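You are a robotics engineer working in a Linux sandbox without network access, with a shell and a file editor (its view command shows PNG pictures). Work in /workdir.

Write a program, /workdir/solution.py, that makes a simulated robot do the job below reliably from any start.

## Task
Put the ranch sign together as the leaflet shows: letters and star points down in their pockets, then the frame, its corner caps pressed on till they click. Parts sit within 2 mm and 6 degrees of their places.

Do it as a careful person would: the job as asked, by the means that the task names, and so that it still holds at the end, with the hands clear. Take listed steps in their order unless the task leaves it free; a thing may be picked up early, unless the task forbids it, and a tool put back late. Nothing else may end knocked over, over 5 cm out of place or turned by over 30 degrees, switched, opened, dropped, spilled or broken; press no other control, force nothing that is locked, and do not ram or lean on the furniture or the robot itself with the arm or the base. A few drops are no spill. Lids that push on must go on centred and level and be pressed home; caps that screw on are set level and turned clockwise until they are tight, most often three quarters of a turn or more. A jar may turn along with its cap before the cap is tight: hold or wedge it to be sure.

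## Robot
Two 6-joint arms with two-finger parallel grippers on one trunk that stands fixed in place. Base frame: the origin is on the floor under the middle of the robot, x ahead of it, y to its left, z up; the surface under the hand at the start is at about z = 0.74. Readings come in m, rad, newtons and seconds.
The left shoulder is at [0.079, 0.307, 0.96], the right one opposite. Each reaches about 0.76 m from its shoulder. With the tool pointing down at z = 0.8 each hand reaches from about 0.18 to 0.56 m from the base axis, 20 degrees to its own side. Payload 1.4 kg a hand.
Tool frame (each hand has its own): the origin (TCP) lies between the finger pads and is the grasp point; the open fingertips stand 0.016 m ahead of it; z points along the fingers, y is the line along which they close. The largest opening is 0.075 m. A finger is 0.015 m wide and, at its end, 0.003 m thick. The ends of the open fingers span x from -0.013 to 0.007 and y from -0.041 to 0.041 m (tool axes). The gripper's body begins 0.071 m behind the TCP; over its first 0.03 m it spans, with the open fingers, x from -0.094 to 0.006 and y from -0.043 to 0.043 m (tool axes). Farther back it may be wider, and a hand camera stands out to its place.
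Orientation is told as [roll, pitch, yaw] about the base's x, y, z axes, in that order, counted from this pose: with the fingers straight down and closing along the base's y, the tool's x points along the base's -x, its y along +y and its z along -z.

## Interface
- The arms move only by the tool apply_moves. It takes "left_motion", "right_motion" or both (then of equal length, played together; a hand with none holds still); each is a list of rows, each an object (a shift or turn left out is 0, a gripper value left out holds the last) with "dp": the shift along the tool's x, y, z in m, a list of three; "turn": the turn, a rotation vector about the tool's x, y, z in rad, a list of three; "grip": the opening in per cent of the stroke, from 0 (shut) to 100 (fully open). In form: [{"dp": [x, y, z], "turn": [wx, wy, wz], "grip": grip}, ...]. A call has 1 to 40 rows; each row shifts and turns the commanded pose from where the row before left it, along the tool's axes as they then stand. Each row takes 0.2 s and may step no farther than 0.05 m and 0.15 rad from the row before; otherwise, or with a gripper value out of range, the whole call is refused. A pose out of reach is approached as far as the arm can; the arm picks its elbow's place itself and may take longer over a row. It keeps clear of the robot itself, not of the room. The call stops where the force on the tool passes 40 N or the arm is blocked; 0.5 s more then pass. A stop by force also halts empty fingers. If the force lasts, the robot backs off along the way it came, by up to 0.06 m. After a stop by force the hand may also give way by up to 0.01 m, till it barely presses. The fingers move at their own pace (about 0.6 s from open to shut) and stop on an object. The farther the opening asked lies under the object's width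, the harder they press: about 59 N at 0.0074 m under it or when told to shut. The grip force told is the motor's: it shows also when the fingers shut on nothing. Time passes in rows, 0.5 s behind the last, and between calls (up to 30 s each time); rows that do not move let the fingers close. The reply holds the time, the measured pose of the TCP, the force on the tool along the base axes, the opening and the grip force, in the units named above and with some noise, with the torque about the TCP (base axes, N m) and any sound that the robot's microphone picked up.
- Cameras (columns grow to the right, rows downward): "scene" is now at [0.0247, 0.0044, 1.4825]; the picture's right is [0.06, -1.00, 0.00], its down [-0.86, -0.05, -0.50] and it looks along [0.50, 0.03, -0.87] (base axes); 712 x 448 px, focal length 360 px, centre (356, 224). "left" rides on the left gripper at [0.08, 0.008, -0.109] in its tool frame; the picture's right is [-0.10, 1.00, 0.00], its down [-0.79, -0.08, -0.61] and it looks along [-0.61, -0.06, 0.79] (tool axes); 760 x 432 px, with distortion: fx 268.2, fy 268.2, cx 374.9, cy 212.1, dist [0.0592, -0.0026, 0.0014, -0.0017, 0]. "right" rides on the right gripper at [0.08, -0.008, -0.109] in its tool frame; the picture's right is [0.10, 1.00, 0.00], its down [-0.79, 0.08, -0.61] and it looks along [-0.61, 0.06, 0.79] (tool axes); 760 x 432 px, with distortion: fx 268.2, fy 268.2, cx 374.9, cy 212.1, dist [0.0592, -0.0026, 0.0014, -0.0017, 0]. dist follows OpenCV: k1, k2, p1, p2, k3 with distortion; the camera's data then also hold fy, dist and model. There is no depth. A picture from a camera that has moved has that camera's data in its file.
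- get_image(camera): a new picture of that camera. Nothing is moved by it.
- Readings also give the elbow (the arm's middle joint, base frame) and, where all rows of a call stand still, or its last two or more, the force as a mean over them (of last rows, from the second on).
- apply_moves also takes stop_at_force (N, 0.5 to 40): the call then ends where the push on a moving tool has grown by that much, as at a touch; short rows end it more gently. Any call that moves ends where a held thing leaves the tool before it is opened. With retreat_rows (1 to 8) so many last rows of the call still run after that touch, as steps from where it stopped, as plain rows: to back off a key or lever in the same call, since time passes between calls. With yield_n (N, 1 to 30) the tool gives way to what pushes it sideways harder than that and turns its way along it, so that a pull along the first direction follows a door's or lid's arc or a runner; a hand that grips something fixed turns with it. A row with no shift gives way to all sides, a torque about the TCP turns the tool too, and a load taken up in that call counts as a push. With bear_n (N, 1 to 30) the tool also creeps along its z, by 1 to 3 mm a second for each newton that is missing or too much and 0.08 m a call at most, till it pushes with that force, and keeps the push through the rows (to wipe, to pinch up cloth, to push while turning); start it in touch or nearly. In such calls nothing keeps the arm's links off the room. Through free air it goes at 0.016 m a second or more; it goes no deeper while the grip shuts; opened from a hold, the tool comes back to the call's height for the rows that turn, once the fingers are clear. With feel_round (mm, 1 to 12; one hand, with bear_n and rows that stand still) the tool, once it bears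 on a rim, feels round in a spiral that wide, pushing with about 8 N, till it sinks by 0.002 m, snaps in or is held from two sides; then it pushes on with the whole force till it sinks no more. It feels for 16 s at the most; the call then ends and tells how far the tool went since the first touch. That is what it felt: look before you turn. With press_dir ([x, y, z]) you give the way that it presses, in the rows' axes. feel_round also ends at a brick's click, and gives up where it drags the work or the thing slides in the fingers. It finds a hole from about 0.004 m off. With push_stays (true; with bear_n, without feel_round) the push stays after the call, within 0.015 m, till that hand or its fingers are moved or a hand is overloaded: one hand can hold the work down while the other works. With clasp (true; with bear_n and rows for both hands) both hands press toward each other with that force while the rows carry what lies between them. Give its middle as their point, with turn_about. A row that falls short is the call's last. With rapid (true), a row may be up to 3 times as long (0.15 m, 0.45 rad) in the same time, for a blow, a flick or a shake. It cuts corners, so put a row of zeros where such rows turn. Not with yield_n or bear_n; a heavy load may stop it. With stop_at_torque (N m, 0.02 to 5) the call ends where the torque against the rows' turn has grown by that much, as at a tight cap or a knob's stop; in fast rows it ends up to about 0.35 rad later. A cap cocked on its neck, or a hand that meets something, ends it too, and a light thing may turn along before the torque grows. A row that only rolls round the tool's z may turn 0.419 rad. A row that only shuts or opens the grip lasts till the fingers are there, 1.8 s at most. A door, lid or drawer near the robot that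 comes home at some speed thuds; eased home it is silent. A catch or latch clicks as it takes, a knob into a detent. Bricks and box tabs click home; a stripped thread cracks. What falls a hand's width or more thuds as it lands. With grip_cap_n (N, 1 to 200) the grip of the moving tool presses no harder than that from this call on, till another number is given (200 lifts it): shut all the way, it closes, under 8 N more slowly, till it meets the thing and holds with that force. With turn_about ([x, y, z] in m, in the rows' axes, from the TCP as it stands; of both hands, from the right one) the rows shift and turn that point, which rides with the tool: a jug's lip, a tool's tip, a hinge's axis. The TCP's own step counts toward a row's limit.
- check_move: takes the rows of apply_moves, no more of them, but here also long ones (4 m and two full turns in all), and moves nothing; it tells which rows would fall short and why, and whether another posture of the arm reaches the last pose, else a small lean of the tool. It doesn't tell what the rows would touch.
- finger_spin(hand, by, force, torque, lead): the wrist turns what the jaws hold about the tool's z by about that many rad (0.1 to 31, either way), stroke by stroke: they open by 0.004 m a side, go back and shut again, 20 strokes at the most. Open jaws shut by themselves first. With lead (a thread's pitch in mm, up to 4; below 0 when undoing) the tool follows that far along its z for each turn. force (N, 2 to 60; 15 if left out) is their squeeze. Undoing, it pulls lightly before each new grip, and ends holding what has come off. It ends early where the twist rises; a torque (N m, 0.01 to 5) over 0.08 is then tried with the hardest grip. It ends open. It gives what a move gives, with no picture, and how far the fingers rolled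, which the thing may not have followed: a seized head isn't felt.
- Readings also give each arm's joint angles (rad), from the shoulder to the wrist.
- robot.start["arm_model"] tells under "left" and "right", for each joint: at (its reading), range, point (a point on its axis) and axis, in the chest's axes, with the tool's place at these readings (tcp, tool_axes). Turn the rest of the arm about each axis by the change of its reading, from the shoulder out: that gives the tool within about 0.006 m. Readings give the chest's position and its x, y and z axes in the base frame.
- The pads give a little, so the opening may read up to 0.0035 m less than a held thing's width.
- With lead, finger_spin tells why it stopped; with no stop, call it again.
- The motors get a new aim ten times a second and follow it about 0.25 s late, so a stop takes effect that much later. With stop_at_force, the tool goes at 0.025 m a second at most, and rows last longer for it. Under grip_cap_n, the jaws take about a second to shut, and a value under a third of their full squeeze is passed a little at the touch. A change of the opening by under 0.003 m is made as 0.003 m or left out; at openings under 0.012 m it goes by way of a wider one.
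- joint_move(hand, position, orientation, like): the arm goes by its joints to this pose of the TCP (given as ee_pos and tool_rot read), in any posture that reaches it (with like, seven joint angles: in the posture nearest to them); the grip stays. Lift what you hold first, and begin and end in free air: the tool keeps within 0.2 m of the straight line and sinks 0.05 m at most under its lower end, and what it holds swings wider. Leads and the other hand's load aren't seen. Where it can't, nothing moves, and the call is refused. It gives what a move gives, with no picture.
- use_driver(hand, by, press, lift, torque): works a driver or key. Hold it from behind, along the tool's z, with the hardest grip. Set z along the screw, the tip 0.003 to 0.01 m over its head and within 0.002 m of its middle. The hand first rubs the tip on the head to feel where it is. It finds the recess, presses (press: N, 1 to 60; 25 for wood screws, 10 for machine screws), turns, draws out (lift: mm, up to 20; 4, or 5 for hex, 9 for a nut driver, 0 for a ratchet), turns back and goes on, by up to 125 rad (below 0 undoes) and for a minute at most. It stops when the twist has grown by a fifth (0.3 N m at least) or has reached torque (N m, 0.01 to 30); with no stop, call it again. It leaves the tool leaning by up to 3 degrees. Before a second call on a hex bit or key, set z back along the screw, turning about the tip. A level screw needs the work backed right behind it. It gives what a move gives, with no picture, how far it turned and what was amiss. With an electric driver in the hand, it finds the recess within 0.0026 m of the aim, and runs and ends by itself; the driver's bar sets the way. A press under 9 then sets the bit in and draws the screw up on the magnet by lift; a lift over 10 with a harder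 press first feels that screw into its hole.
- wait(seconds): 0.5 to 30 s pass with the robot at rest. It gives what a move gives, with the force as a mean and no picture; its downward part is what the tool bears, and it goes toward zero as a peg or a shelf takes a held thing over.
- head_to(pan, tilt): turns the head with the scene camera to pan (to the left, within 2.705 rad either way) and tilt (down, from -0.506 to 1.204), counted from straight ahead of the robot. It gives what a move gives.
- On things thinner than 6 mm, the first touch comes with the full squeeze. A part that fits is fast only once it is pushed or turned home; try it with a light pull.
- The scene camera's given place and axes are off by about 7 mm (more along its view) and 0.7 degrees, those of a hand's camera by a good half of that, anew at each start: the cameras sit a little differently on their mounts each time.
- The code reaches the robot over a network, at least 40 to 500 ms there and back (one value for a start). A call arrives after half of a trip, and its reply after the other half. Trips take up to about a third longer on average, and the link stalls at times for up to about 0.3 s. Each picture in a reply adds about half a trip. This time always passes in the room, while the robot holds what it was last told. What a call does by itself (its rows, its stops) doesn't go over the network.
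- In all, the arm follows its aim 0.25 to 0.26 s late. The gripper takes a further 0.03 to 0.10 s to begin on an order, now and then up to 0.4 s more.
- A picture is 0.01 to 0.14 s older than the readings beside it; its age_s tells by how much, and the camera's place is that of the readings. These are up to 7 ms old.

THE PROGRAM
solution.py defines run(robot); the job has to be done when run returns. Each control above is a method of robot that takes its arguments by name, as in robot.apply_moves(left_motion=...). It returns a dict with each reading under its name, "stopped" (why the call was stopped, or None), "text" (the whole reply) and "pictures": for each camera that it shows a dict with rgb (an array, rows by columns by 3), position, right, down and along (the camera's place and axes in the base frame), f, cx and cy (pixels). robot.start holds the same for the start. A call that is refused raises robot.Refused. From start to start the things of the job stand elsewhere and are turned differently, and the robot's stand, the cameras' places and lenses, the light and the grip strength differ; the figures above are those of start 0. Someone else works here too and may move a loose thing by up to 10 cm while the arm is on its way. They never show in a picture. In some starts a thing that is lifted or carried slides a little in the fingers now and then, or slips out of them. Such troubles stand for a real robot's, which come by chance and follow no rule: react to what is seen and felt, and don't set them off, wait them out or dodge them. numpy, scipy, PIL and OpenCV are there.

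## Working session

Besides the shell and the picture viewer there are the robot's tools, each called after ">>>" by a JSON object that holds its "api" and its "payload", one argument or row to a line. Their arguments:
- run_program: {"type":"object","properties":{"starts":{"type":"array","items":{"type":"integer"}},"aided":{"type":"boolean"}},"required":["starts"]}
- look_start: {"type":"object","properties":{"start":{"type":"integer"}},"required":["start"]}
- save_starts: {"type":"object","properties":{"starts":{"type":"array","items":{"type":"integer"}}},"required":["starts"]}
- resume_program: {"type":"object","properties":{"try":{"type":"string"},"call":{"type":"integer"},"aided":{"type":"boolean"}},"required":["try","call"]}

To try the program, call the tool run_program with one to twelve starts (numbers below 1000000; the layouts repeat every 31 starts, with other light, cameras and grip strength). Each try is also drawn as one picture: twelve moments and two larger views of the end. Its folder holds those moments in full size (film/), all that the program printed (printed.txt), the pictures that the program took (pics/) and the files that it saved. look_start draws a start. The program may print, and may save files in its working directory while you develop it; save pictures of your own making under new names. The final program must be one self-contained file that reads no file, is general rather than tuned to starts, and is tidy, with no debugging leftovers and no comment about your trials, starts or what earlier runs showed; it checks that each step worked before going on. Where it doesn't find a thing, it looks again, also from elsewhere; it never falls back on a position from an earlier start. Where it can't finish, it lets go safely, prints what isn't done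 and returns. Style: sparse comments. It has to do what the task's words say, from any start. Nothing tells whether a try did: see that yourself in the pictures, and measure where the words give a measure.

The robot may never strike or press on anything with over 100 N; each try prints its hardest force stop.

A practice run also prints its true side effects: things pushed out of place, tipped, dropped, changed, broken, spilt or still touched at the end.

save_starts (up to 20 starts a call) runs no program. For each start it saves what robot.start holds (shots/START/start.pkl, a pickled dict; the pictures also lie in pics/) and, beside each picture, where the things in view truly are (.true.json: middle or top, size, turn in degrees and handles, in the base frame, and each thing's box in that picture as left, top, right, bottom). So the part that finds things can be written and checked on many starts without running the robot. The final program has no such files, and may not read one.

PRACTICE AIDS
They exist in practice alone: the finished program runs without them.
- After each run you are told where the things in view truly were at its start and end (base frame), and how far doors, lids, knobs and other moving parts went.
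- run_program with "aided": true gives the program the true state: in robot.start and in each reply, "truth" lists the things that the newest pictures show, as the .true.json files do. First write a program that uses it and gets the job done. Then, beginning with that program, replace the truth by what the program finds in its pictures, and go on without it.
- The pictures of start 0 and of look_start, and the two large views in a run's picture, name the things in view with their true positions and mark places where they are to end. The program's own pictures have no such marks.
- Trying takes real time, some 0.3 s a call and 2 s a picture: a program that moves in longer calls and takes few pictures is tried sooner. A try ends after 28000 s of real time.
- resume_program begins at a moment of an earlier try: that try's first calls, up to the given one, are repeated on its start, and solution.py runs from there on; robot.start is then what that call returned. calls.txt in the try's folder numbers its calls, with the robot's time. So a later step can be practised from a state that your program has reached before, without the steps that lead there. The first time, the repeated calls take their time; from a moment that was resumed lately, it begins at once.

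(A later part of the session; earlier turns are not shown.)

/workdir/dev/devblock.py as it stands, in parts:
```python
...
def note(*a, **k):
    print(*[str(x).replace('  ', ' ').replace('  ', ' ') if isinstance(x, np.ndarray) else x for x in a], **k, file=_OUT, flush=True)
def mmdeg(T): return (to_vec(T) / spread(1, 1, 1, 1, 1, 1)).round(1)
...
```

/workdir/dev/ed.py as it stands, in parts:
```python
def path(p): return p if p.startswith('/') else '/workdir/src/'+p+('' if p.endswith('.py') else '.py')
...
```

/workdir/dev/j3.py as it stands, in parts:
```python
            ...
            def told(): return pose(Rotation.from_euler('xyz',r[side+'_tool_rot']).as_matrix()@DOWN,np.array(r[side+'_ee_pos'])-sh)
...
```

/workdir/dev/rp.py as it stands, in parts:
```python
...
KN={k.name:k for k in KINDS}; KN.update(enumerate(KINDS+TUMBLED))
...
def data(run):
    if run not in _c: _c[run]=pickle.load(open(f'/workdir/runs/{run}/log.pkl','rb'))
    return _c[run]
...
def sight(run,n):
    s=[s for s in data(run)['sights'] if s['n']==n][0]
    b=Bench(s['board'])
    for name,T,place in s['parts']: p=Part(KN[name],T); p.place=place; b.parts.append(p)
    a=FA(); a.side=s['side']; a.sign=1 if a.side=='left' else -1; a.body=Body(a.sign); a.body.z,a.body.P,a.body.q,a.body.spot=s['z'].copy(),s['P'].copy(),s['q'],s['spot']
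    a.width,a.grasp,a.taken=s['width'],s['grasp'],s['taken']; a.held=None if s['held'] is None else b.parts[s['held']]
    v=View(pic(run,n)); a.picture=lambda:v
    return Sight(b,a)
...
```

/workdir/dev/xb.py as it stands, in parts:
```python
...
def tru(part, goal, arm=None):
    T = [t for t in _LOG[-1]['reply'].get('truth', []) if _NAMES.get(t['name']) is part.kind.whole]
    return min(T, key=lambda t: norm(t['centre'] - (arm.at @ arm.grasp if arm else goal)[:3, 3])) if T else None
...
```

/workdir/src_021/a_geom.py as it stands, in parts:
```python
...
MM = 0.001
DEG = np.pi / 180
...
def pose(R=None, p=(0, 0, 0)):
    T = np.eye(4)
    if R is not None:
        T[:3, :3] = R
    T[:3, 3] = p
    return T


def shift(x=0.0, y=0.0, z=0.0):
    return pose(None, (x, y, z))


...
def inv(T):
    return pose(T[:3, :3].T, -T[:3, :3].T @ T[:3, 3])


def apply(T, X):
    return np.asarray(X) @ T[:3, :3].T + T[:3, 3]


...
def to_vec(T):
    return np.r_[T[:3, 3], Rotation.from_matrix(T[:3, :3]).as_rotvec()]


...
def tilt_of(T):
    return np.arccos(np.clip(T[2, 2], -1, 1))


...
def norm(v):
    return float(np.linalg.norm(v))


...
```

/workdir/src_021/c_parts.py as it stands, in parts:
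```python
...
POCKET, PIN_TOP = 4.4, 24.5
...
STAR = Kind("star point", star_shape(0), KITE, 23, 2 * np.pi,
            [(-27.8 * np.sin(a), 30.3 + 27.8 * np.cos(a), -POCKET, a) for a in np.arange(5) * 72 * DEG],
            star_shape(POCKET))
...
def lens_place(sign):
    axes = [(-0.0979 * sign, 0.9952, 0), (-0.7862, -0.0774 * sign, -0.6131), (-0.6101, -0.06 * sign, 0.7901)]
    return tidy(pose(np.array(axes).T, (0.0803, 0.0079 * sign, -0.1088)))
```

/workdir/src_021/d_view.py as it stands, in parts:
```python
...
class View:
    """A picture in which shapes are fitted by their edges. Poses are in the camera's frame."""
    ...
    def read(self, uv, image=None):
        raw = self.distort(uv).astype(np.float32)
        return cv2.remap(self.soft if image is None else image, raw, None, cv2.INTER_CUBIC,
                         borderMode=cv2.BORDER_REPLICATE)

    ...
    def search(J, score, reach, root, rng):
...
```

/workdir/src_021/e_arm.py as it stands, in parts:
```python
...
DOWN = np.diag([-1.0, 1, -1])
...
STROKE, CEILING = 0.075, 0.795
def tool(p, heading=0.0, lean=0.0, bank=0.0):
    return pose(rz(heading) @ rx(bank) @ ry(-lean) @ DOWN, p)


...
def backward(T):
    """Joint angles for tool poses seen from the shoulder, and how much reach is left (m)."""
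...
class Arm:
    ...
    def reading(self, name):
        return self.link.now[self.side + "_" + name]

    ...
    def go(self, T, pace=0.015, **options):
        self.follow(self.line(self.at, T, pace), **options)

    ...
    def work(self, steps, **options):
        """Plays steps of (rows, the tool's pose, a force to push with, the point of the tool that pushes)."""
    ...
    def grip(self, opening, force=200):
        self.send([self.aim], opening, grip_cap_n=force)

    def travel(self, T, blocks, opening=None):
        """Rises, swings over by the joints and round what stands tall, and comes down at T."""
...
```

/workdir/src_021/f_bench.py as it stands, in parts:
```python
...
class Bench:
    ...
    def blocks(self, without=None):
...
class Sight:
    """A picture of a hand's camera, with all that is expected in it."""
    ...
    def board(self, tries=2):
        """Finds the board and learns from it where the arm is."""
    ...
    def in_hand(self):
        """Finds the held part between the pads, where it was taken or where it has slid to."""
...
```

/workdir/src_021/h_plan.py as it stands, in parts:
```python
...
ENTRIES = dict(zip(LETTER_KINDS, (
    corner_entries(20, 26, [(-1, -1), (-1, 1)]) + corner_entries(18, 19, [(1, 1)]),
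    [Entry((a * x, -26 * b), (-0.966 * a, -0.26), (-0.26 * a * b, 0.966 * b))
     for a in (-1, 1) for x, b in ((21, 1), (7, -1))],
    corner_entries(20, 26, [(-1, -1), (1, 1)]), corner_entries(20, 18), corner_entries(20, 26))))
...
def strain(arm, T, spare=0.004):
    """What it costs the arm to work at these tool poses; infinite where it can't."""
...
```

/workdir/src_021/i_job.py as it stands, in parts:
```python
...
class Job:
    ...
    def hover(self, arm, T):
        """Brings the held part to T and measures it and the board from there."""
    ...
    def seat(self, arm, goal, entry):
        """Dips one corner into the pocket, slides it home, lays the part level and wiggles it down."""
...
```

>>> {"api": "resume_program", "payload": {
  "try": "021_start62",
  "call": 148,
  "aided": true
}}

```text
start 62: the program ran to its end; ended at 539 s after 65 calls; force stops 0; side effects: ranch point3 is still touched; picture: runs/023_start62/film.png
truly, at the start (base frame, m): wooden r letter middle [0.388, -0.305, 0.749], turned -28.0 degrees; wooden a letter middle [0.414, -0.158, 0.749], turned 118.0 degrees; wooden n letter middle [0.496, -0.222, 0.749], turned 176.0 degrees; wooden c letter middle [0.298, 0.012, 0.749], turned -97.0 degrees; wooden h letter middle [0.301, -0.388, 0.749], turned 150.0 degrees; star point middle [0.457, -0.311, 0.751], turned -25.0 degrees; star point middle [0.548, -0.117, 0.751], turned -91.0 degrees; star point middle [0.667, -0.356, 0.751], turned 26.0 degrees; star point middle [0.335, -0.142, 0.751], turned -59.0 degrees; star point middle [0.688, -0.119, 0.751], turned 162.0 degrees; short frame rail middle [0.525, 0.33, 0.748], turned 180.0 degrees; long frame rail middle [0.531, 0.471, 0.748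], turned 7.0 degrees; short frame rail middle [0.501, 0.373, 0.748], turned 1.0 degrees; long frame rail middle [0.551, 0.616, 0.748], turned -162.0 degrees; corner cap middle [0.672, 0.037, 0.748], turned 157.0 degrees; corner cap middle [0.493, -0.39, 0.748], turned 66.0 degrees
truly, at the end (base frame, m): wooden r letter middle [0.432, 0.201, 0.762], turned -90.0 degrees; wooden a letter middle [0.431, 0.15, 0.762], turned -89.0 degrees; wooden n letter middle [0.431, 0.1, 0.762], turned 90.0 degrees; wooden c letter middle [0.431, 0.049, 0.762], turned -90.0 degrees; wooden h letter middle [0.431, -0.002, 0.762], turned -90.0 degrees; star point middle [0.457, -0.311, 0.751], turned -25.0 degrees; star point middle [0.525, 0.127, 0.764], turned -18.0 degrees; star point middle [0.667, -0.356, 0.751], turned 26.0 degrees; star point middle [0.491, 0.115, 0.769], turned 58.0 degrees; star point middle [0.688, -0.119, 0.751], turned 162.0 degrees; short frame rail middle [0.525, 0.33, 0.748], turned 180.0 degrees; long frame rail middle [0.551, 0.616, 0.748], turned -162.0 degrees; corner cap middle [0.672, 0.037, 0.748], turned 157.0 degrees; corner cap middle [0.493, -0.39, 0.748], turned 66.0 degrees; corner cap middle [0.309, -0.229, 0.748], turned -137.0 degrees; corner cap middle [0.653, -0.255, 0.748], turned 31.0 degrees
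```

```bash
cd /workdir/dev; sed 's/.* h0/h0/' ../runs/023_start62/out.txt | cut -c1-200
```

```text
h0.52|0.53 [-0.4 -0.1 -0.9 -0. -2. 0.8] end [ 2.2 -2.7 3.5 -0.9 -0.4 0.3] RES old -4 [0.493, 0.117, 0.769] 51.0 0
h0.53|0.54 [-0.3 -0.1 -1.1 -0.1 -1.9 0.8] end [ 1.8 -2.1 4. -0.5 -0.5 0.3] RES new -4 [0.492, 0.117, 0.769] 51.0 1
h0.56|0.54 [-0.4 -0.1 -1.1 -0.1 -1.9 0.8] end [ 1.4 -2.9 3.7 -0.7 -0.5 0.4] RES old -3 [0.493, 0.116, 0.769] 52.0 0
h0.51|0.51 [-0.3 -0.1 -1.2 -0.2 -1.9 0.7] end [ 1.9 -2.2 4.1 -0.5 -0.5 0.3] RES new -3 [0.492, 0.116, 0.769] 52.0 1
h0.54|0.55 [-0.4 -0.1 -1. -0.1 -2. 0.9] end [ 2.1 -2.5 3.7 -0.6 -0.4 0.2] RES old -2 [0.492, 0.116, 0.769] 53.0 1
h0.55|0.54 [-0.5 -0.1 -0.9 -0.1 -2. 0.9] end [ 1.7 -2. 3.6 -0.5 -0.5 0.1] RES new -2 [0.492, 0.116, 0.769] 53.0 1
h0.53|0.53 [-0.5 -0.1 -0.8 -0.1 -2. 0.9] end [ 2. -2.5 3.7 -0.6 -0.2 -0. ] RES old -1 [0.492, 0.116, 0.769] 54.0 0
h0.52|0.52 [-0.4 -0.1 -0.9 -0.1 -1.9 0.8] end [ 1.3 -2. 3.6 -0.4 -0.4 0.2] RES new -1 [0.491, 0.116, 0.769] 54.0 1
h0.51|0.52 [-0.4 -0.1 -0.9 -0.3 -1.9 0.7] end [ 1.1 -4. 3.9 -1. -0.2 0.5] RES old 0 [0.493, 0.115, 0.769] 55.0 0
h0.53|0.52 [-0.4 -0.1 -0.9 -0.2 -1.8 0.8] end [ 1.1 -2.3 3.6 -0.7 -0.4 -0. ] RES new 0 [0.492, 0.115, 0.769] 55.0 0
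h0.52|0.51 [-0.4 -0.1 -1. -0.1 -2. 0.9] end [ 2. -2.2 3.7 -0.6 -0.5 0.1] RES old 1 [0.492, 0.116, 0.769] 56.0 1
h0.51|0.49 [-0.4 -0.1 -0.9 -0.2 -2. 0.9] end [ 1.4 -2.9 4. -0.6 -0.4 -0.1] RES new 1 [0.492, 0.115, 0.769] 56.0 1
h0.51|0.51 [-0.4 -0.1 -0.9 -0.2 -2. 0.9] end [ 1.7 -1.9 3.6 -0.5 -0.6 0. ] RES old 2 [0.492, 0.116, 0.769] 57.0 1
h0.55|0.53 [-0.5 -0.1 -0.8 -0.1 -1.9 0.9] end [ 1.4 -2.6 3.9 -0.4 -0.5 0.2] RES new 2 [0.492, 0.115, 0.769] 57.0 1
h0.52|0.53 [-0.4 -0.1 -0.9 -0.2 -1.9 0.8] end [ 1.4 -2.2 3.9 -0.5 -0.4 -0. ] RES old 3 [0.492, 0.115, 0.769] 58.0 1
h0.51|0.52 [-0.4 -0. -0.8 -0.2 -1.9 0.8] end [ 1.2 -1.7 4. -0.5 -0.3 0.1] RES new 3 [0.491, 0.115, 0.769] 58.0 0

real 308 cpu 7 clock 539.0
```

```bash
cd /workdir/dev; cat > x3.py <<'E'
def exp(job, arm, part):
    now = arm.at @ arm.grasp
    goal = min((job.bench.goal(STAR, k) for k in range(5)), key=lambda T: norm(to_vec(inv(T) @ now)[3:]))
    entry = ENTRIES[STAR][0]
    job.hover(arm, goal @ entry.hover)
    job.seat(arm, goal, entry)
    other = job.arms[1]
    for p, h, l in (((0.50, -0.03, 0.80), 1.2, 0.9), ((0.455, 0.0, 0.80), 0.9, 0.9), ((0.56, 0.0, 0.80), 1.4, 0.7)):
        T = tool(p, h, l)
        note(strain(other, T))
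        other.travel(T, job.bench.blocks(), STROKE)
        Sight(job.bench, other)
E
python xb.py 021_start62 149 x3.py
```

```text
resume at 148
```

>>> {"api": "resume_program", "payload": {
  "try": "021_start62",
  "call": 148,
  "aided": true
}}

```text
start 62: the program ran to its end; ended at 370 s after 11 calls; force stops 0; side effects: ranch point3 is still touched; picture: runs/024_start62/film.png
truly, at the start (base frame, m): wooden r letter middle [0.388, -0.305, 0.749], turned -28.0 degrees; wooden a letter middle [0.414, -0.158, 0.749], turned 118.0 degrees; wooden n letter middle [0.496, -0.222, 0.749], turned 176.0 degrees; wooden c letter middle [0.298, 0.012, 0.749], turned -97.0 degrees; wooden h letter middle [0.301, -0.388, 0.749], turned 150.0 degrees; star point middle [0.457, -0.311, 0.751], turned -25.0 degrees; star point middle [0.548, -0.117, 0.751], turned -91.0 degrees; star point middle [0.667, -0.356, 0.751], turned 26.0 degrees; star point middle [0.335, -0.142, 0.751], turned -59.0 degrees; star point middle [0.688, -0.119, 0.751], turned 162.0 degrees; short frame rail middle [0.525, 0.33, 0.748], turned 180.0 degrees; long frame rail middle [0.531, 0.471, 0.748], turned 7.0 degrees; short frame rail middle [0.501, 0.373, 0.748], turned 1.0 degrees; long frame rail middle [0.551, 0.616, 0.748], turned -162.0 degrees; corner cap middle [0.672, 0.037, 0.748], turned 157.0 degrees; corner cap middle [0.493, -0.39, 0.748], turned 66.0 degrees
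truly, at the end (base frame, m): wooden r letter middle [0.431, 0.202, 0.762], turned -90.0 degrees; wooden a letter middle [0.431, 0.151, 0.762], turned -89.0 degrees; wooden n letter middle [0.43, 0.1, 0.762], turned 90.0 degrees; wooden c letter middle [0.431, 0.049, 0.762], turned -90.0 degrees; wooden h letter middle [0.431, -0.002, 0.762], turned -90.0 degrees; star point middle [0.524, 0.127, 0.764], turned -18.0 degrees; star point middle [0.667, -0.356, 0.751], turned 26.0 degrees; star point middle [0.494, 0.113, 0.769], turned 55.0 degrees; star point middle [0.688, -0.119, 0.751], turned 162.0 degrees; short frame rail middle [0.525, 0.33, 0.748], turned 180.0 degrees; long frame rail middle [0.531, 0.471, 0.748], turned 7.0 degrees; short frame rail middle [0.501, 0.373, 0.748], turned 1.0 degrees; long frame rail middle [0.551, 0.616, 0.748], turned -162.0 degrees; corner cap middle [0.672, 0.037, 0.748], turned 157.0 degrees; corner cap middle [0.309, -0.229, 0.748], turned -137.0 degrees; corner cap middle [0.653, -0.255, 0.748], turned 31.0 degrees
```

```bash
cd /workdir/dev; cat ../runs/024_start62/out.txt | cut -c1-200; ls ../runs/024_start62/pics; python - <<'E'
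from common import *
import glob
t=[cv2.resize(cv2.imread(f)[40:300,230:560],None,fx=2,fy=2,interpolation=cv2.INTER_CUBIC) for f in sorted(glob.glob('../runs/024_start62/pics/*.png')) if '/000' not in f]
t+=[t[0]*0]*(len(t)%2)
cv2.imwrite('../view/a.png',np.vstack([np.hstack(t[k:k+2]) for k in range(0,len(t),2)]))
E
```

```text
#4 b0.63/1007 d2.4 h0.53|0.52 [-0.4 -0.1 -1. -0. -2. 0.9] end [ 0.6 -6.7 3.6 -1.5 -0. 0.1] 0.0
#7 0.0
#9 0.2461581580305219
#11 
real 55 cpu 1 clock 369.3
187_left.json
187_left.png
191_right.json
191_right.png
193_right.json
193_right.png
195_right.json
195_right.png
```

View /workdir/view/a.png

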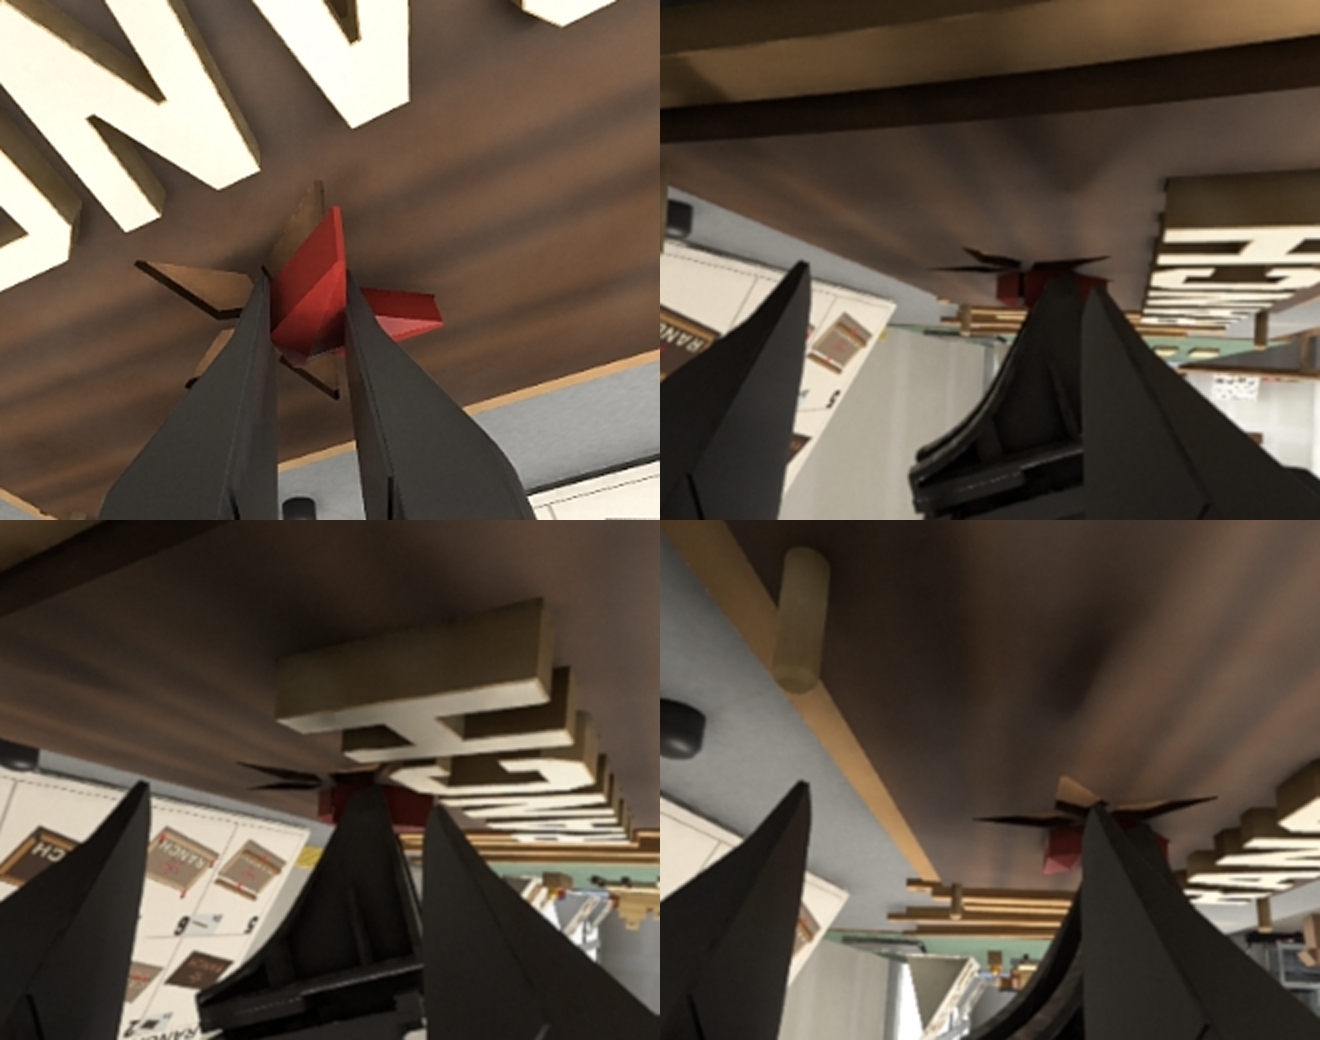

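```bash
cd /workdir/dev; grep -h "^329 \|^400 " ../runs/021_start62/out.txt | cut -c1-300; grep -h "^216 \|^286 " ../runs/021_start64/out.txt | cut -c1-300; grep -h -A1 "^241 " ../runs/021_start74/out.txt | cut -c1-300; grep -h "^288 " ../runs/021_start81/out.txt | cut -c1-300; python rp.py "[('021_start62',[149]),('021_start64',[113]),('021_start74',[136]),('021_start81',[142])]" "n=4,scale=2.6,roi=(310,110,435,260),raw=True"
```

```text
329 star point left lean 20 to 2 #143 b0.00/0 p0.74/172 [ 0.1 -7. 0.1] #145 p0.47/132 [-0.2 -0.4 -0.1] miss [ 1.6 -0.2 -0.5] w-0.8 w-1.4 
400 star point left lean 10 to 2 #171 b0.84/1052 d0.9 p0.90/203 [-0.8 -2.6 -0.1] #173 p0.80/227 [-0.1 -0.2 -0. ] miss [ 1.7 -1.3 0.2] w-1.1 w-1.4 
216 star point left lean 10 to 4 #104 b0.75/225 d2.3 p0.73/154 [-1.1 1.8 -4.2] #106 p0.51/134 [ 0. 0.5 -0. ] miss [ 1.9 1.3 -4.1] miss [-1.5 0.2 -4.6] miss [0.7 0.3 4. ] miss [-1.2 0.7 -2.6] w-0.9 w-1.5 
286 star point left lean 20 to 4 #134 b0.72/1116 d1.5 p0.71/159 [ 0.5 -0.4 0.2] #136 p0.66/164 [0. 0.1 0. ] miss [-0.5 0.5 -1.3] w-1.1 w-1.5 
241 star point left lean 10 to 3 #122 b0.75/1095 d18.9 #124 b0.67/1282 d2.7 #126 b0.74/888 d1.4 #128 b0.68/969 d1.4 calibrated left 4
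#130 b0.78/1190 d2.5 p0.81/192 [ 0. -0.1 1. ] #132 p0.61/175 [-0.2 0.2 0.1] miss [-0.7 0.9 0. ] w-0.9 w-1.5 
288 star point right lean 35 to 1 #134 b0.00/0 p0.67/163 [ 1. -2.3 -0.8] #136 p0.48/127 [ 0.3 -0.2 -0.2] miss [ 1. -1.2 4.1] miss [ 0.7 1.5 -4. ] miss [-2.5 1.1 0.3] w-0.8 w-1.3 
```

View /workdir/view/a.png

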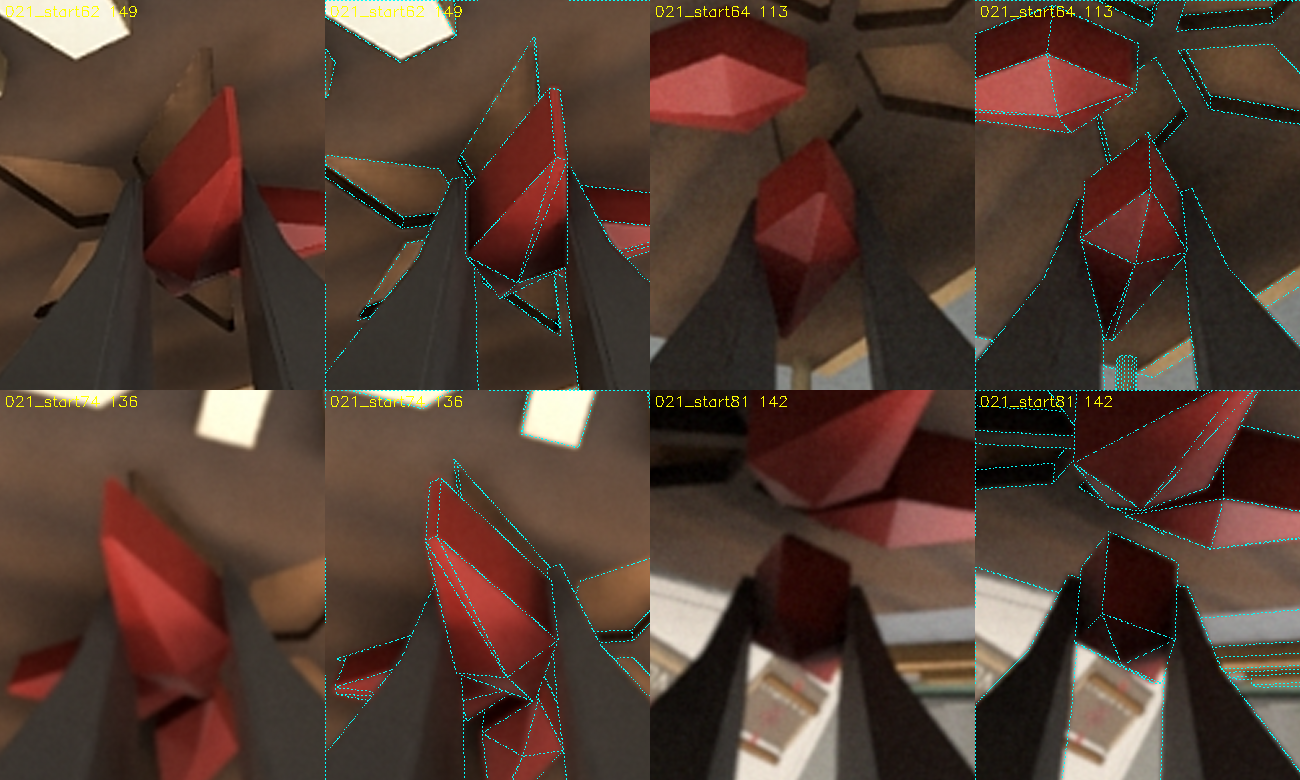

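```bash
cd /workdir/dev; cat > x4.py <<'E'
def exp(job, arm, part):
    now = arm.at @ arm.grasp
    goal = min((job.bench.goal(STAR, k) for k in range(5)), key=lambda T: norm(to_vec(inv(T) @ now)[3:]))
    job.hover(arm, goal @ ENTRIES[STAR][0].hover)
    g, mid = arm.grasp, arm.grasp[:3, 3]
    note('tip', apply(inv(g), np.array([(6.3, 0, 15.5), (-4.5, 0, 15.5)]) * MM) * 1e3)
    def rep(w): t = tru(part, goal, arm); note(w, mmdeg(inv(goal) @ arm.at @ g), t['centre'], t['tilt'], t['foot_top_z'], arm.reading('contact_force'))
    T = goal @ shift(0, 0.012, POCKET)
    arm.go(shift(z=0.01) @ T @ inv(g)); rep('above')
    for f in (2, 5):
        arm.work([(4, T @ inv(g), (0, 0, -f), mid)]); rep('on face')
    arm.grip(0.03); rep('open')
    for d in (0, 3, 6, 9):
        arm.work([(4, shift(z=-d * MM) @ T @ inv(g), (0, 0, -2), mid)]); rep('down %d' % d)
E
python xb.py 021_start62 149 x4.py
```

```text
resume at 148
```

>>> {"api": "resume_program", "payload": {
  "try": "021_start62",
  "call": 148,
  "aided": true
}}

```text
start 62: the program ran to its end; ended at 423 s after 19 calls; force stops 0; side effects: ranch point3 on the floor; picture: runs/025_start62/film.png
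truly, at the start (base frame, m): wooden r letter middle [0.388, -0.305, 0.749], turned -28.0 degrees; wooden a letter middle [0.414, -0.158, 0.749], turned 118.0 degrees; wooden n letter middle [0.496, -0.222, 0.749], turned 176.0 degrees; wooden c letter middle [0.298, 0.012, 0.749], turned -97.0 degrees; wooden h letter middle [0.301, -0.388, 0.749], turned 150.0 degrees; star point middle [0.457, -0.311, 0.751], turned -25.0 degrees; star point middle [0.548, -0.117, 0.751], turned -91.0 degrees; star point middle [0.667, -0.356, 0.751], turned 26.0 degrees; star point middle [0.335, -0.142, 0.751], turned -59.0 degrees; star point middle [0.688, -0.119, 0.751], turned 162.0 degrees; short frame rail middle [0.525, 0.33, 0.748], turned 180.0 degrees; long frame rail middle [0.531, 0.471, 0.748], turned 7.0 degrees; short frame rail middle [0.501, 0.373, 0.748], turned 1.0 degrees; long frame rail middle [0.551, 0.616, 0.748], turned -162.0 degrees; corner cap middle [0.672, 0.037, 0.748], turned 157.0 degrees; corner cap middle [0.493, -0.39, 0.748], turned 66.0 degrees
truly, at the end (base frame, m): wooden r letter middle [0.431, 0.202, 0.762], turned -90.0 degrees; wooden a letter middle [0.431, 0.151, 0.762], turned -89.0 degrees; wooden n letter middle [0.43, 0.1, 0.762], turned 90.0 degrees; wooden c letter middle [0.431, 0.049, 0.762], turned -90.0 degrees; wooden h letter middle [0.431, -0.002, 0.762], turned -90.0 degrees; star point middle [0.457, -0.311, 0.751], turned -25.0 degrees; star point middle [0.524, 0.127, 0.764], turned -18.0 degrees; star point middle [0.667, -0.356, 0.751], turned 26.0 degrees; star point middle [0.562, 0.313, 0.008], turned -178.0 degrees; star point middle [0.688, -0.119, 0.751], turned 162.0 degrees; short frame rail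 middle [0.525, 0.33, 0.748], turned 180.0 degrees; long frame rail middle [0.531, 0.471, 0.748], turned 7.0 degrees; short frame rail middle [0.501, 0.373, 0.748], turned 1.0 degrees; long frame rail middle [0.551, 0.616, 0.748], turned -162.0 degrees; corner cap middle [0.672, 0.037, 0.748], turned 157.0 degrees; corner cap middle [0.493, -0.39, 0.748], turned 66.0 degrees
```

```bash
cd /workdir/dev; cat ../runs/025_start62/out.txt | cut -c1-200
```

```text
#4 b0.63/1007 d2.4 h0.53|0.52 [-0.4 -0.1 -1. -0. -2. 0.9] tip [[-3.125 1.76 2.256]
 [ 0.105 -7.991 5.593]]
above [-43.1 191.4 285.8 2.1 0.1 0.7] [0.307, 0.193, 1.052] 3 [1.039, 1.065] [0.7, -0.4, 0.7]
on face [-43.7 194. 284.9 2.7 0.3 0.5] [0.304, 0.194, 1.051] 4 [1.038, 1.064] [0.6, -0.5, 0.2]
on face [-44.3 197.1 284.8 3.4 0.4 0.6] [0.301, 0.195, 1.051] 4 [1.038, 1.064] [-0.1, -0.2, -0.1]
HEARD thud open [-44.6 197.5 284.7 3.5 0.4 0.5] [0.524, 0.127, 0.764] 0 [0.753, 0.776] [0.1, 0.5, 0.0]
HEARD thud, thud down 0 [-44.3 197.7 284.8 3.4 0.5 0.6] [0.524, 0.127, 0.764] 0 [0.753, 0.776] [-0.5, 0.3, -1.4]
down 3 [-44.3 197.6 284.8 3.4 0.5 0.6] [0.524, 0.127, 0.764] 0 [0.753, 0.776] [0.2, -0.7, -0.2]
down 6 [-44.4 197.5 284.8 3.4 0.5 0.6] [0.524, 0.127, 0.764] 0 [0.753, 0.776] [-0.9, 1.0, -1.9]
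down 9 [-44.4 197.4 284.9 3.4 0.5 0.6] [0.524, 0.127, 0.764] 0 [0.753, 0.776] [-1.0, 0.0, -0.6]

real 105 cpu 1 clock 422.5
```

```bash
cd /workdir/dev; cat > q9.py <<'E'
from rp import *
import os,re
for run in [os.path.basename(p) for p in sorted(glob.glob('../runs/'+sys.argv[1]))]:
    D=data(run); txt=open(f'../runs/{run}/out.txt').read(); seen=None
    for s in D['sights']:
        if s['by']!='hover' or s['held'] is None: continue
        k=KN[s['parts'][s['held']][0]]
        if k.name[:3] not in sys.argv[2]: continue
        m=re.search(r'#%d .*'%s['n'],txt).group(0)
        if 'down' in m or (seen is not None and np.allclose(seen,s['taken'])): continue
        seen=s['taken']; S=sight(run,s['n']); S.board(); S.in_hand()
        P=np.array([(6.3,0,15.5),(-4.5,0,15.5),(-17.5,0,1.6)])*MM
        L=D['log']; g=max(i for i in range(s['n']) if L[i]['args'].get('grip_cap_n')==12); side=s['side']
        pre=max(i for i in range(g) if L[i]['name']=='apply_moves')
        dz=[(np.array(L[i]['reply'][side+'_ee_pos'])-L[pre]['reply'][side+'_ee_pos'])*1e3 for i in (g,g+1)]
        print(run[9:],s['n'],k.name[:5],side[0],'lean %3d'%round(tilt_of(inv(s['taken'])@pose(DOWN))/DEG),'taken %.1f seen %.1f'%tuple(apply(inv(G),P)[:,2].min()*1e3 for G in (s['taken'],S.arm.grasp)),'moved',dz[0].round(1),dz[1].round(1),re.findall(r'end \[[^\]]*\]|FAIL|HOME',m)[-2:])
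E
python q9.py '021_*' sta 2>&1 | grep -v "^$"
```

```text
62 137 star  l lean   0 taken 6.6 seen 5.3 moved [-0.7  0.3 -0.9] [-0.8  0.3 -1. ] ['end [-0.5 -1.2 0.7 -0.1 0.2 0.1]', 'HOME']
62 149 star  l lean  20 taken 3.3 seen 2.3 moved [-1.4  2.3 -4.9] [-1.6  1.  -4.7] ['end [ 0.5 -2.5 4. -0.7 0. 0.2]', 'FAIL']
62 177 star  l lean  10 taken 6.4 seen 5.8 moved [-1.6  1.2 -2.3] [-1.7  1.2 -2.3] ['end [ 0.4 -1. 0.5 -0.1 0.1 0.3]', 'HOME']
62 205 star  l lean   0 taken 6.8 seen 6.2 moved [-1.5  1.6 -1.9] [-1.7  1.7 -1.9] ['end [-0.5 2.4 0.6 0.5 0.1 -0. ]', 'HOME']
62 230 star  l lean  10 taken 7.8 seen 7.1 moved [ 0.  -0.3  0. ] [ 0.  -0.5  0.1] ['end [ 0.6 2.9 1. 0.7 -0.1 -0.1]', 'HOME']
62 256 star  l lean  20 taken 3.8 seen 4.5 moved [-1.4  0.5 -4.2] [-2.2  0.6 -4.2] ['end [ 0.8 1.9 1.8 0.3 -0.5 0.1]', 'HOME']
64 98 star  l lean   0 taken 5.2 seen 4.9 moved [-0.6  0.2 -2. ] [-0.7  0.2 -2. ] ['end [-1.3 2.9 1.2 0.5 -0.1 0.1]', 'HOME']
64 113 star  l lean  10 taken 3.3 seen 1.4 moved [-0.6  1.  -1.8] [-0.7  1.1 -2. ] ['end [ 0.9 0.5 4.1 0.3 -0.2 0.1]', 'FAIL']
64 140 star  l lean  20 taken 5.4 seen 6.3 moved [-0.2  0.7 -0.9] [-0.3  0.8 -1. ] ['end [ 0.6 2.3 -1. 0.4 -0.2 -0.2]', 'HOME']
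64 167 star  l lean  10 taken 6.6 seen 7.8 moved [-0.5 -0.6 -0.7] [-0.6 -0.7 -0.8] ['end [-0.1 -0.7 -1.3 -0.1 0.3 0.5]', 'HOME']
64 180 star  r lean  28 taken 6.0 seen 6.8 moved [ 0.4 -0.1 -0.3] [ 0.3  0.  -0.3] ['end [ 0.4 1.4 -0.2 0.3 -0.3 0.3]', 'HOME']
64 247 star  l lean  20 taken 5.0 seen 6.4 moved [-0.1 -0.2 -0.1] [-0.2 -0.2 -0.4] ['end [ 0.4 2.4 -1.1 0.2 -0.3 0.3]', 'HOME']
69 146 star  l lean  15 taken 5.6 seen 9.4 moved [-1.4  0.7 -1.7] [-1.4  0.7 -1.7] ['end [-0. -1.1 -0.6 -0.2 0.1 0.4]', 'HOME']
69 166 star  l lean  15 taken 7.1 seen 8.5 moved [ 1.8 -0.4 -1.2] [ 1.8 -0.2 -1.3] ['end [-0.4 1.9 -2.1 0.4 0.1 0.1]', 'HOME']
69 204 star  l lean  20 taken 5.3 seen 3.9 moved [-1.7  0.1 -2. ] [-1.7  0.1 -2. ] ['end [ 0.4 1.8 1.4 0.4 -0.5 0.4]', 'HOME']
69 216 star  l lean  35 taken 6.0 seen 6.1 moved [-0.5 -0.3 -1.9] [-0.5 -0.3 -2. ] ['end [ 0.9 2.1 0.7 0.4 -0.1 0.1]', 'HOME']
69 242 star  l lean  28 taken 5.1 seen 5.3 moved [-1.9 -0.2 -2.2] [-1.8 -0.1 -2.3] ['end [ 0.9 -2.2 1.5 -0.6 -0. -0. ]', 'HOME']
69 350 star  l lean  20 taken 7.3 seen 7.4 moved [-0.9  0.4 -1. ] [-1.   0.4 -1. ] ['end [-0.2 -3.3 -0.3 0.5 0.1 0.1]', 'HOME']
74 91 star  r lean   0 taken 3.9 seen 5.8 moved [-0.7  0.6 -3.1] [-0.7  0.7 -3.2] ['end [-0.9 0.8 -0.1 0.3 -0.1 -0.1]', 'HOME']
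74 103 star  r lean  10 taken 6.5 seen 8.5 moved [-0.9 -0.3 -0.6] [-1.1 -1.2 -1.1] ['end [-1.3 3.6 -2.1 0.6 0.2 -0.1]', 'HOME']
74 136 star  l lean  10 taken 2.6 seen 2.8 moved [-2.5  1.3 -5.6] [-2.7  1.5 -5.6] ['end [-1. 0.9 2.6 0.3 0.3 0.5]', 'FAIL']
74 163 star  l lean  20 taken 4.9 seen 6.0 moved [-1.1  0.9 -2.3] [-1.2  0.7 -2.3] ['end [-0.8 -2.3 0.6 -0.3 0.3 0.4]', 'HOME']
74 176 star  r lean   0 taken 6.2 seen 8.1 moved [-1.4 -0.3 -1.8] [-1.4 -0.2 -1.8] ['end [ 1.5 0.8 -1.2 0.3 -0.1 0. ]', 'HOME']
74 188 star  r lean  20 taken 2.0 seen 3.4 moved [-0.2  0.1 -5.7] [ 0.   0.  -5.6] ['end [-0.3 5.6 4.9 0.9 -0. 0.3]', 'FAIL']
81 116 star  r lean  28 taken 7.5 seen 9.0 moved [-0.5 -0.8 -1. ] [-0.4 -0.6 -1. ] ['end [ 1. -3.1 -1. -0.5 0.2 0.3]', 'HOME']
81 128 star  r lean  28 taken 5.0 seen 6.0 moved [-0.9 -0.7 -1.9] [-0.9 -0.8 -1.9] ['end [ 1.9 -0.5 0.1 -0.1 -0.5 -0. ]', 'HOME']
81 142 star  r lean  34 taken 3.9 seen 5.2 moved [-0.5  0.7 -4.3] [ 0.6  0.7 -4.4] ['end [ 0.5 4.3 4. 0.9 -1. 0.4]', 'FAIL']
81 170 star  r lean  28 taken 7.2 seen 6.7 moved [-0.3  0.  -0.5] [-0.1  0.  -0.5] ['end [ 1.1 3.2 -0.5 1. -0.4 0.1]', 'HOME']
81 183 star  r lean  28 taken 6.0 seen 7.1 moved [-1.1  1.5 -3.6] [-1.2  1.1 -3.6] ['end [-0.9 2.4 -0.4 0.6 0.4 -0.3]', 'HOME']
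81 291 star  r lean  28 taken 7.9 seen 8.2 moved [-1.   0.7 -1.2] [-1.3  0.4 -1.3] ['end [-0.6 -2.2 -0.2 -0. 0.1 -0. ]', 'HOME']
90 92 star  r lean  15 taken 3.3 seen 5.7 moved [-0.8  0.3 -2.9] [-1.6  0.5 -3.3] ['end [-0.6 2.3 0.4 0.8 0.3 -0.2]', 'HOME']
90 104 star  r lean  20 taken 3.1 seen 4.8 moved [-2.6 -0.4 -6. ] [-2.7 -0.5 -6. ] ['end [-0.8 -1.5 0.9 -0.1 0.5 -0. ]', 'HOME']
90 116 star  r lean  28 taken 5.9 seen 6.8 moved [-0.3 -0.7 -2.6] [ 0.  -0.8 -2.6] ['end [ 0.2 0.8 0.4 0.2 -0.2 -0.3]', 'HOME']
90 128 star  r lean   0 taken 4.8 seen 6.4 moved [-1.3  0.8 -2.2] [-1.3  0.8 -2.3] ['end [-0.5 0.8 -0.3 -0.2 -0.1 0.3]', 'HOME']
90 162 star  l lean  10 taken 9.0 seen 8.8 moved [ 0.7 -0.3 -1.5] [ 0.8 -0.2 -1.5] ['end [ 1.3 0.3 -1.5 -0.1 0. 0.2]', 'HOME']
```

```bash
cd /workdir/dev; cat > q10.py <<'E'
from rp import *
import os
for run in [os.path.basename(p) for p in sorted(glob.glob('../runs/'+sys.argv[1]))][:3]:
    L=data(run)['log']
    for g,l in enumerate(L):
        if l['args'].get('grip_cap_n')!=12: continue
        side='left' if 'left_motion' in l['args'] else 'right'; sh=np.array([0.06,0.3*(1 if side=='left' else -1),0.96])
        def meas(q): return pose(Rotation.from_euler('xyz',q[side+'_tool_rot']).as_matrix()@DOWN,np.array(q[side+'_ee_pos'])-sh)
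        pre=max(i for i in range(g) if L[i]['name']=='apply_moves'); A=meas(L[pre]['reply']); B=meas(l['reply']); o=''
        if pre==g-2:
            p=dict(L[g-1]['reply']['pictures'][side]); p['rgb']=np.zeros((432,760,3),np.uint8)
            M=shift(*-sh)@View(p).told@inv(lens_place(1 if side=='left' else -1)); o='pic %s'%((M-A)[:3,3]*1e3).round(1)
        print(run[9:],g+1,side[0],'dt %.1f'%(l['reply']['clock']-L[pre]['reply']['clock']),'grip',((B-A)[:3,3]*1e3).round(1),'dq',((backward(B)[0]-backward(A)[0])*1e3).round(0),o,L[pre]['reply'][side+'_gripper_width'],l['reply'][side+'_gripper_width'])
E
python q10.py '021_*' | head -60
```

```text
62 17 r dt 2.7 grip [-3.   0.4 -2.7] dq [ 2.  6.  4. -0.  0. -0.] pic [-0.7 -1.3 -0.2] 0.0519 0.0374
62 37 l dt 2.7 grip [-0.4  0.8 -0.8] dq [ 2.  1.  3. -4. -0.  5.] pic [ 0.1 -0.3 -0.5] 0.0519 0.0374
62 50 r dt 2.5 grip [-0.5 -0.3 -0.7] dq [-0.  1.  2. -2.  0. -0.] pic [-0.7 -0.9 -0.1] 0.0548 0.04
62 62 l dt 2.8 grip [-0.9  1.1 -1.4] dq [-0.  2.  5. -4.  1. -0.] pic [ 0.2 -0.5 -0.3] 0.0548 0.0397
62 75 r dt 2.5 grip [-0.5  0.  -2. ] dq [ 0.  4.  2. -4.  0. -1.] pic [-0.5 -1.1  0.2] 0.0545 0.0394
62 88 l dt 2.6 grip [-0.4  1.4 -2. ] dq [ 2.  1.  8. -7. -2.  3.] pic [ 0.5 -0.5 -0.2] 0.0661 0.0516
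62 101 r dt 2.6 grip [-1.4  1.6 -1.8] dq [ 3.  3.  9. -9. -0.  6.] pic [-0.3 -1.  -0.3] 0.0539 0.0397
62 122 r dt 2.6 grip [-0.9 -0.2 -2. ] dq [  2.  -2.  13. -12.  -7.   8.] pic [-0.4 -0.9 -0.3] 0.0348 0.0197
62 134 l dt 2.8 grip [-0.7  0.3 -0.9] dq [-1.  0.  5. -7.  2. -8.] pic [ 0.2 -0.7 -0.3] 0.0351 0.0197
62 146 l dt 2.5 grip [-1.4  2.3 -4.9] dq [ 1.  3. 14. -8. -1. -0.] pic [ 0.2 -0.7 -0.3] 0.0354 0.02
62 174 l dt 2.6 grip [-1.6  1.2 -2.3] dq [ 0.  4.  7. -7. -1.  0.] pic [ 0.3 -0.7 -0.5] 0.0345 0.0197
62 190 r dt 2.0 grip [-0.8 -0.1 -5.2] dq [  0.  16. -15.   6.  -1.  -1.]  0.0351 0.02
62 202 l dt 2.8 grip [-1.5  1.6 -1.9] dq [ -2.   1.  11. -10.   5.  -1.] pic [ 0.4 -0.6 -0.2] 0.0354 0.0197
62 215 r dt 2.5 grip [ 0.3  0.3 -1.7] dq [  1.   2.   5. -10.  -0.   7.] pic [-0.4 -0.9  0. ] 0.0345 0.02
62 227 l dt 2.9 grip [ 0.  -0.3  0. ] dq [-0.  0. -0. -1. -1. -0.] pic [ 0.4 -0.5 -0.2] 0.0351 0.0197
62 240 r dt 2.5 grip [-0.7  0.  -3.3] dq [  0.   3.   9. -14.   1.  -7.] pic [-0.4 -0.6 -0.4] 0.0345 0.02
62 253 l dt 2.5 grip [-1.4  0.5 -4.2] dq [ 0.  4.  8. -8. -3. -3.] pic [ 0.2 -0.4 -0.3] 0.0354 0.02
62 272 l dt 2.1 grip [-0.4 -0.8  0. ] dq [-2.  0. -0.  2.  0. -2.]  0.036 0.0217
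62 288 l dt 2.4 grip [-0.1 -0.2 -0.2] dq [-0.  0.  1. -1. -0.  1.]  0.0362 0.0217
62 315 l dt 2.5 grip [-0.4 -0.3 -0.4] dq [-1.  2. -1.  2.  1. -1.]  0.036 0.022
62 330 l dt 3.2 grip [ 0.  -0.1 -2. ] dq [ -1.   1.   7. -11.   1.  -1.] pic [ 0.4 -0.3 -0.2] 0.0365 0.022
62 375 l dt 1.6 grip [ 1.9 -1.6 -2. ] dq [ -0.  25. -38.   7.  -5.   2.]  0.0264 0.0183
62 402 r dt 3.0 grip [-1.3 -0.1 -1.1] dq [ 0.  1.  6. -6.  1. -1.] pic [-0.3 -1.2  0.1] 0.0333 0.0194
62 416 r dt 2.6 grip [-0.5 -0.4 -4. ] dq [ -1.   3.  10. -13.   0.  -1.] pic [-0.5 -0.9 -0.7] 0.0339 0.0191
62 430 r dt 2.6 grip [-2.  -1.  -4.5] dq [-3.  6.  8. -9. -1.  0.] pic [-0.1 -0.9 -0.1] 0.0336 0.0191
62 442 l dt 2.5 grip [-1.   1.3 -1.8] dq [ 1.  2.  6. -7. -1.  6.] pic [ 0.3 -0.3 -0.1] 0.0336 0.0191
64 18 r dt 1.9 grip [-0.5 -0.5 -2.6] dq [-1.  6.  0. -3.  1. -5.]  0.0659 0.0514
64 30 r dt 2.4 grip [ 0.   0.2 -0.3] dq [ 0.  1.  0. -1. -0.  3.] pic [ 0.9 -0.5  0.1] 0.0559 0.0399
64 42 r dt 2.4 grip [-0.3 -0.3 -0.1] dq [-1. -0.  1. -1.  0.  2.] pic [ 0.6 -0.5  0. ] 0.0544 0.0395
64 54 r dt 2.2 grip [-0.1  0.  -0.1] dq [-0.  0.  1. -1. -0. -0.] pic [ 1.  -0.3 -0.3] 0.0659 0.0514
64 66 r dt 2.1 grip [-0.5 -1.1 -2.7] dq [-4.  6.  2. -6.  3.  1.] pic [ 1.  -0.7  0.4] 0.0529 0.0397
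64 95 l dt 2.3 grip [-0.6  0.2 -2. ] dq [-1. -0.  9. -9. -0.  3.] pic [ 0.7 -0.3 -0.2] 0.0334 0.0199
64 110 l dt 2.1 grip [-0.6  1.  -1.8] dq [ 0.  1.  5. -2. -1.  1.]  0.0353 0.0199
64 137 l dt 2.3 grip [-0.2  0.7 -0.9] dq [ 3.  0.  5. -5. -7.  7.] pic [0.3 0.1 0.3] 0.0351 0.0197
64 152 r dt 2.0 grip [-1.2 -0.2 -5.8] dq [-1. 12. -1. -4.  2. -0.]  0.0349 0.0199
64 164 l dt 2.2 grip [-0.5 -0.6 -0.7] dq [-2.  1.  1. -1.  3. -6.] pic [-0.  -0.1 -0. ] 0.0353 0.0197
64 177 r dt 2.3 grip [ 0.4 -0.1 -0.3] dq [-1.  1.  1. -2.  2. -9.] pic [ 0.5 -0.6 -0. ] 0.0344 0.0199
64 231 r dt 2.5 grip [-0.5  0.1 -1.9] dq [-0.  3.  1. -1.  0.  7.] pic [ 0.6  0.  -0. ] 0.0351 0.0197
64 244 l dt 2.0 grip [-0.1 -0.2 -0.1] dq [-0.  0. -0. -0.  0. -0.]  0.0342 0.0197
64 261 l dt 2.8 grip [-0.5 -0.1 -1.6] dq [-5.  5.  1. -5.  7. -0.] pic [ 0.2 -0.  -0.2] 0.0359 0.0218
64 278 l dt 2.3 grip [ 0.3  1.5 -1.2] dq [ 3.  5. -0. -5.  1.  8.] pic [ 0.6  0.1 -0.2] 0.0363 0.0216
64 307 l dt 2.9 grip [-1.1 -0.4 -1.6] dq [-3.  6.  0. -1.  6. -0.] pic [ 0.6 -0.1 -0.2] 0.0359 0.0218
64 324 l dt 2.3 grip [-0.3 -0.2 -1. ] dq [-1.  1.  3. -5.  2. -1.] pic [ 0.8  0.  -0.2] 0.0363 0.0218
64 351 r dt 2.2 grip [-1.8 -0.7 -1.7] dq [-0.  4.  3. -1.  0. -0.] pic [ 1.1 -0.6  0.2] 0.0342 0.0191
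64 365 r dt 2.3 grip [-1.6 -0.5 -3.9] dq [-1.  8.  1. -1.  2. -1.] pic [ 0.7 -0.3 -0.6] 0.0336 0.0191
64 379 r dt 2.9 grip [ 0.5 -0.1  0. ] dq [-1.  1. -1. -1.  3. -1.] pic [ 0.7 -0.1  0.1] 0.0334 0.0193
64 394 r dt 1.9 grip [-0.7  0.7 -0.6] dq [1. 2. 0. 1. 2. 1.]  0.0338 0.0193
64 406 l dt 2.3 grip [ 0.1  0.3 -1.5] dq [-1.  2.  5. -9.  3.  3.] pic [ 0.7 -0.4  0.3] 0.034 0.0195
69 17 r dt 2.3 grip [-1.5  0.5 -1.7] dq [-0.  3.  4. -4.  4.  0.] pic [ 0.1 -0.6  0.2] 0.0522 0.0374
69 37 l dt 2.3 grip [-0.6  0.2 -0.8] dq [-0. -2.  7. -8. -1. -0.] pic [ 0.6 -0.5 -0.2] 0.0522 0.0377
69 57 r dt 2.3 grip [-1.1  0.2 -2.1] dq [ 1.  7.  1. -1. -5.  5.] pic [ 0.3 -0.6 -0.1] 0.0548 0.0396
69 69 l dt 2.6 grip [-0.6 -0.5 -0.3] dq [-3.  2. -2.  2.  2. -4.] pic [ 0.2 -0.8  0.2] 0.0548 0.0396
69 82 l dt 2.7 grip [ 0.2 -0.5 -0.5] dq [-1.  5. -8.  4.  2. -4.]  0.054 0.0396
69 94 l dt 2.4 grip [-0.9  0.  -1.2] dq [-1.  1.  4. -4. -1.  3.] pic [ 0.4 -0.1 -0.2] 0.054 0.0396
69 110 r dt 1.9 grip [ 0.3 -0.1  1.1] dq [-0. -0. -3.  3.  1.  1.]  0.0662 0.0511
69 131 r dt 2.2 grip [-1.7  0.  -4.1] dq [ 1.  7.  0.  2. -1.  4.] pic [ 0.1 -0.5  0. ] 0.0348 0.02
69 143 l dt 2.9 grip [-1.4  0.7 -1.7] dq [ 1.  2.  7. -7. -0. -4.] pic [ 0.6  0.4 -0.1] 0.0352 0.02
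69 162 l dt 1.9 grip [ 1.8 -0.4 -1.2] dq [ -0.   0.   5. -17.  -1.   3.]  0.0352 0.02
69 188 r dt 2.4 grip [-1.   0.  -2.7] dq [ 1.  6. -0. -0. -2.  2.] pic [ 0.2 -0.6 -0.2] 0.0352 0.02
69 201 l dt 2.2 grip [-1.7  0.1 -2. ] dq [-1.  2.  7. -8. -4. -0.] pic [ 0.6 -0.1 -0.3] 0.0352 0.02
```

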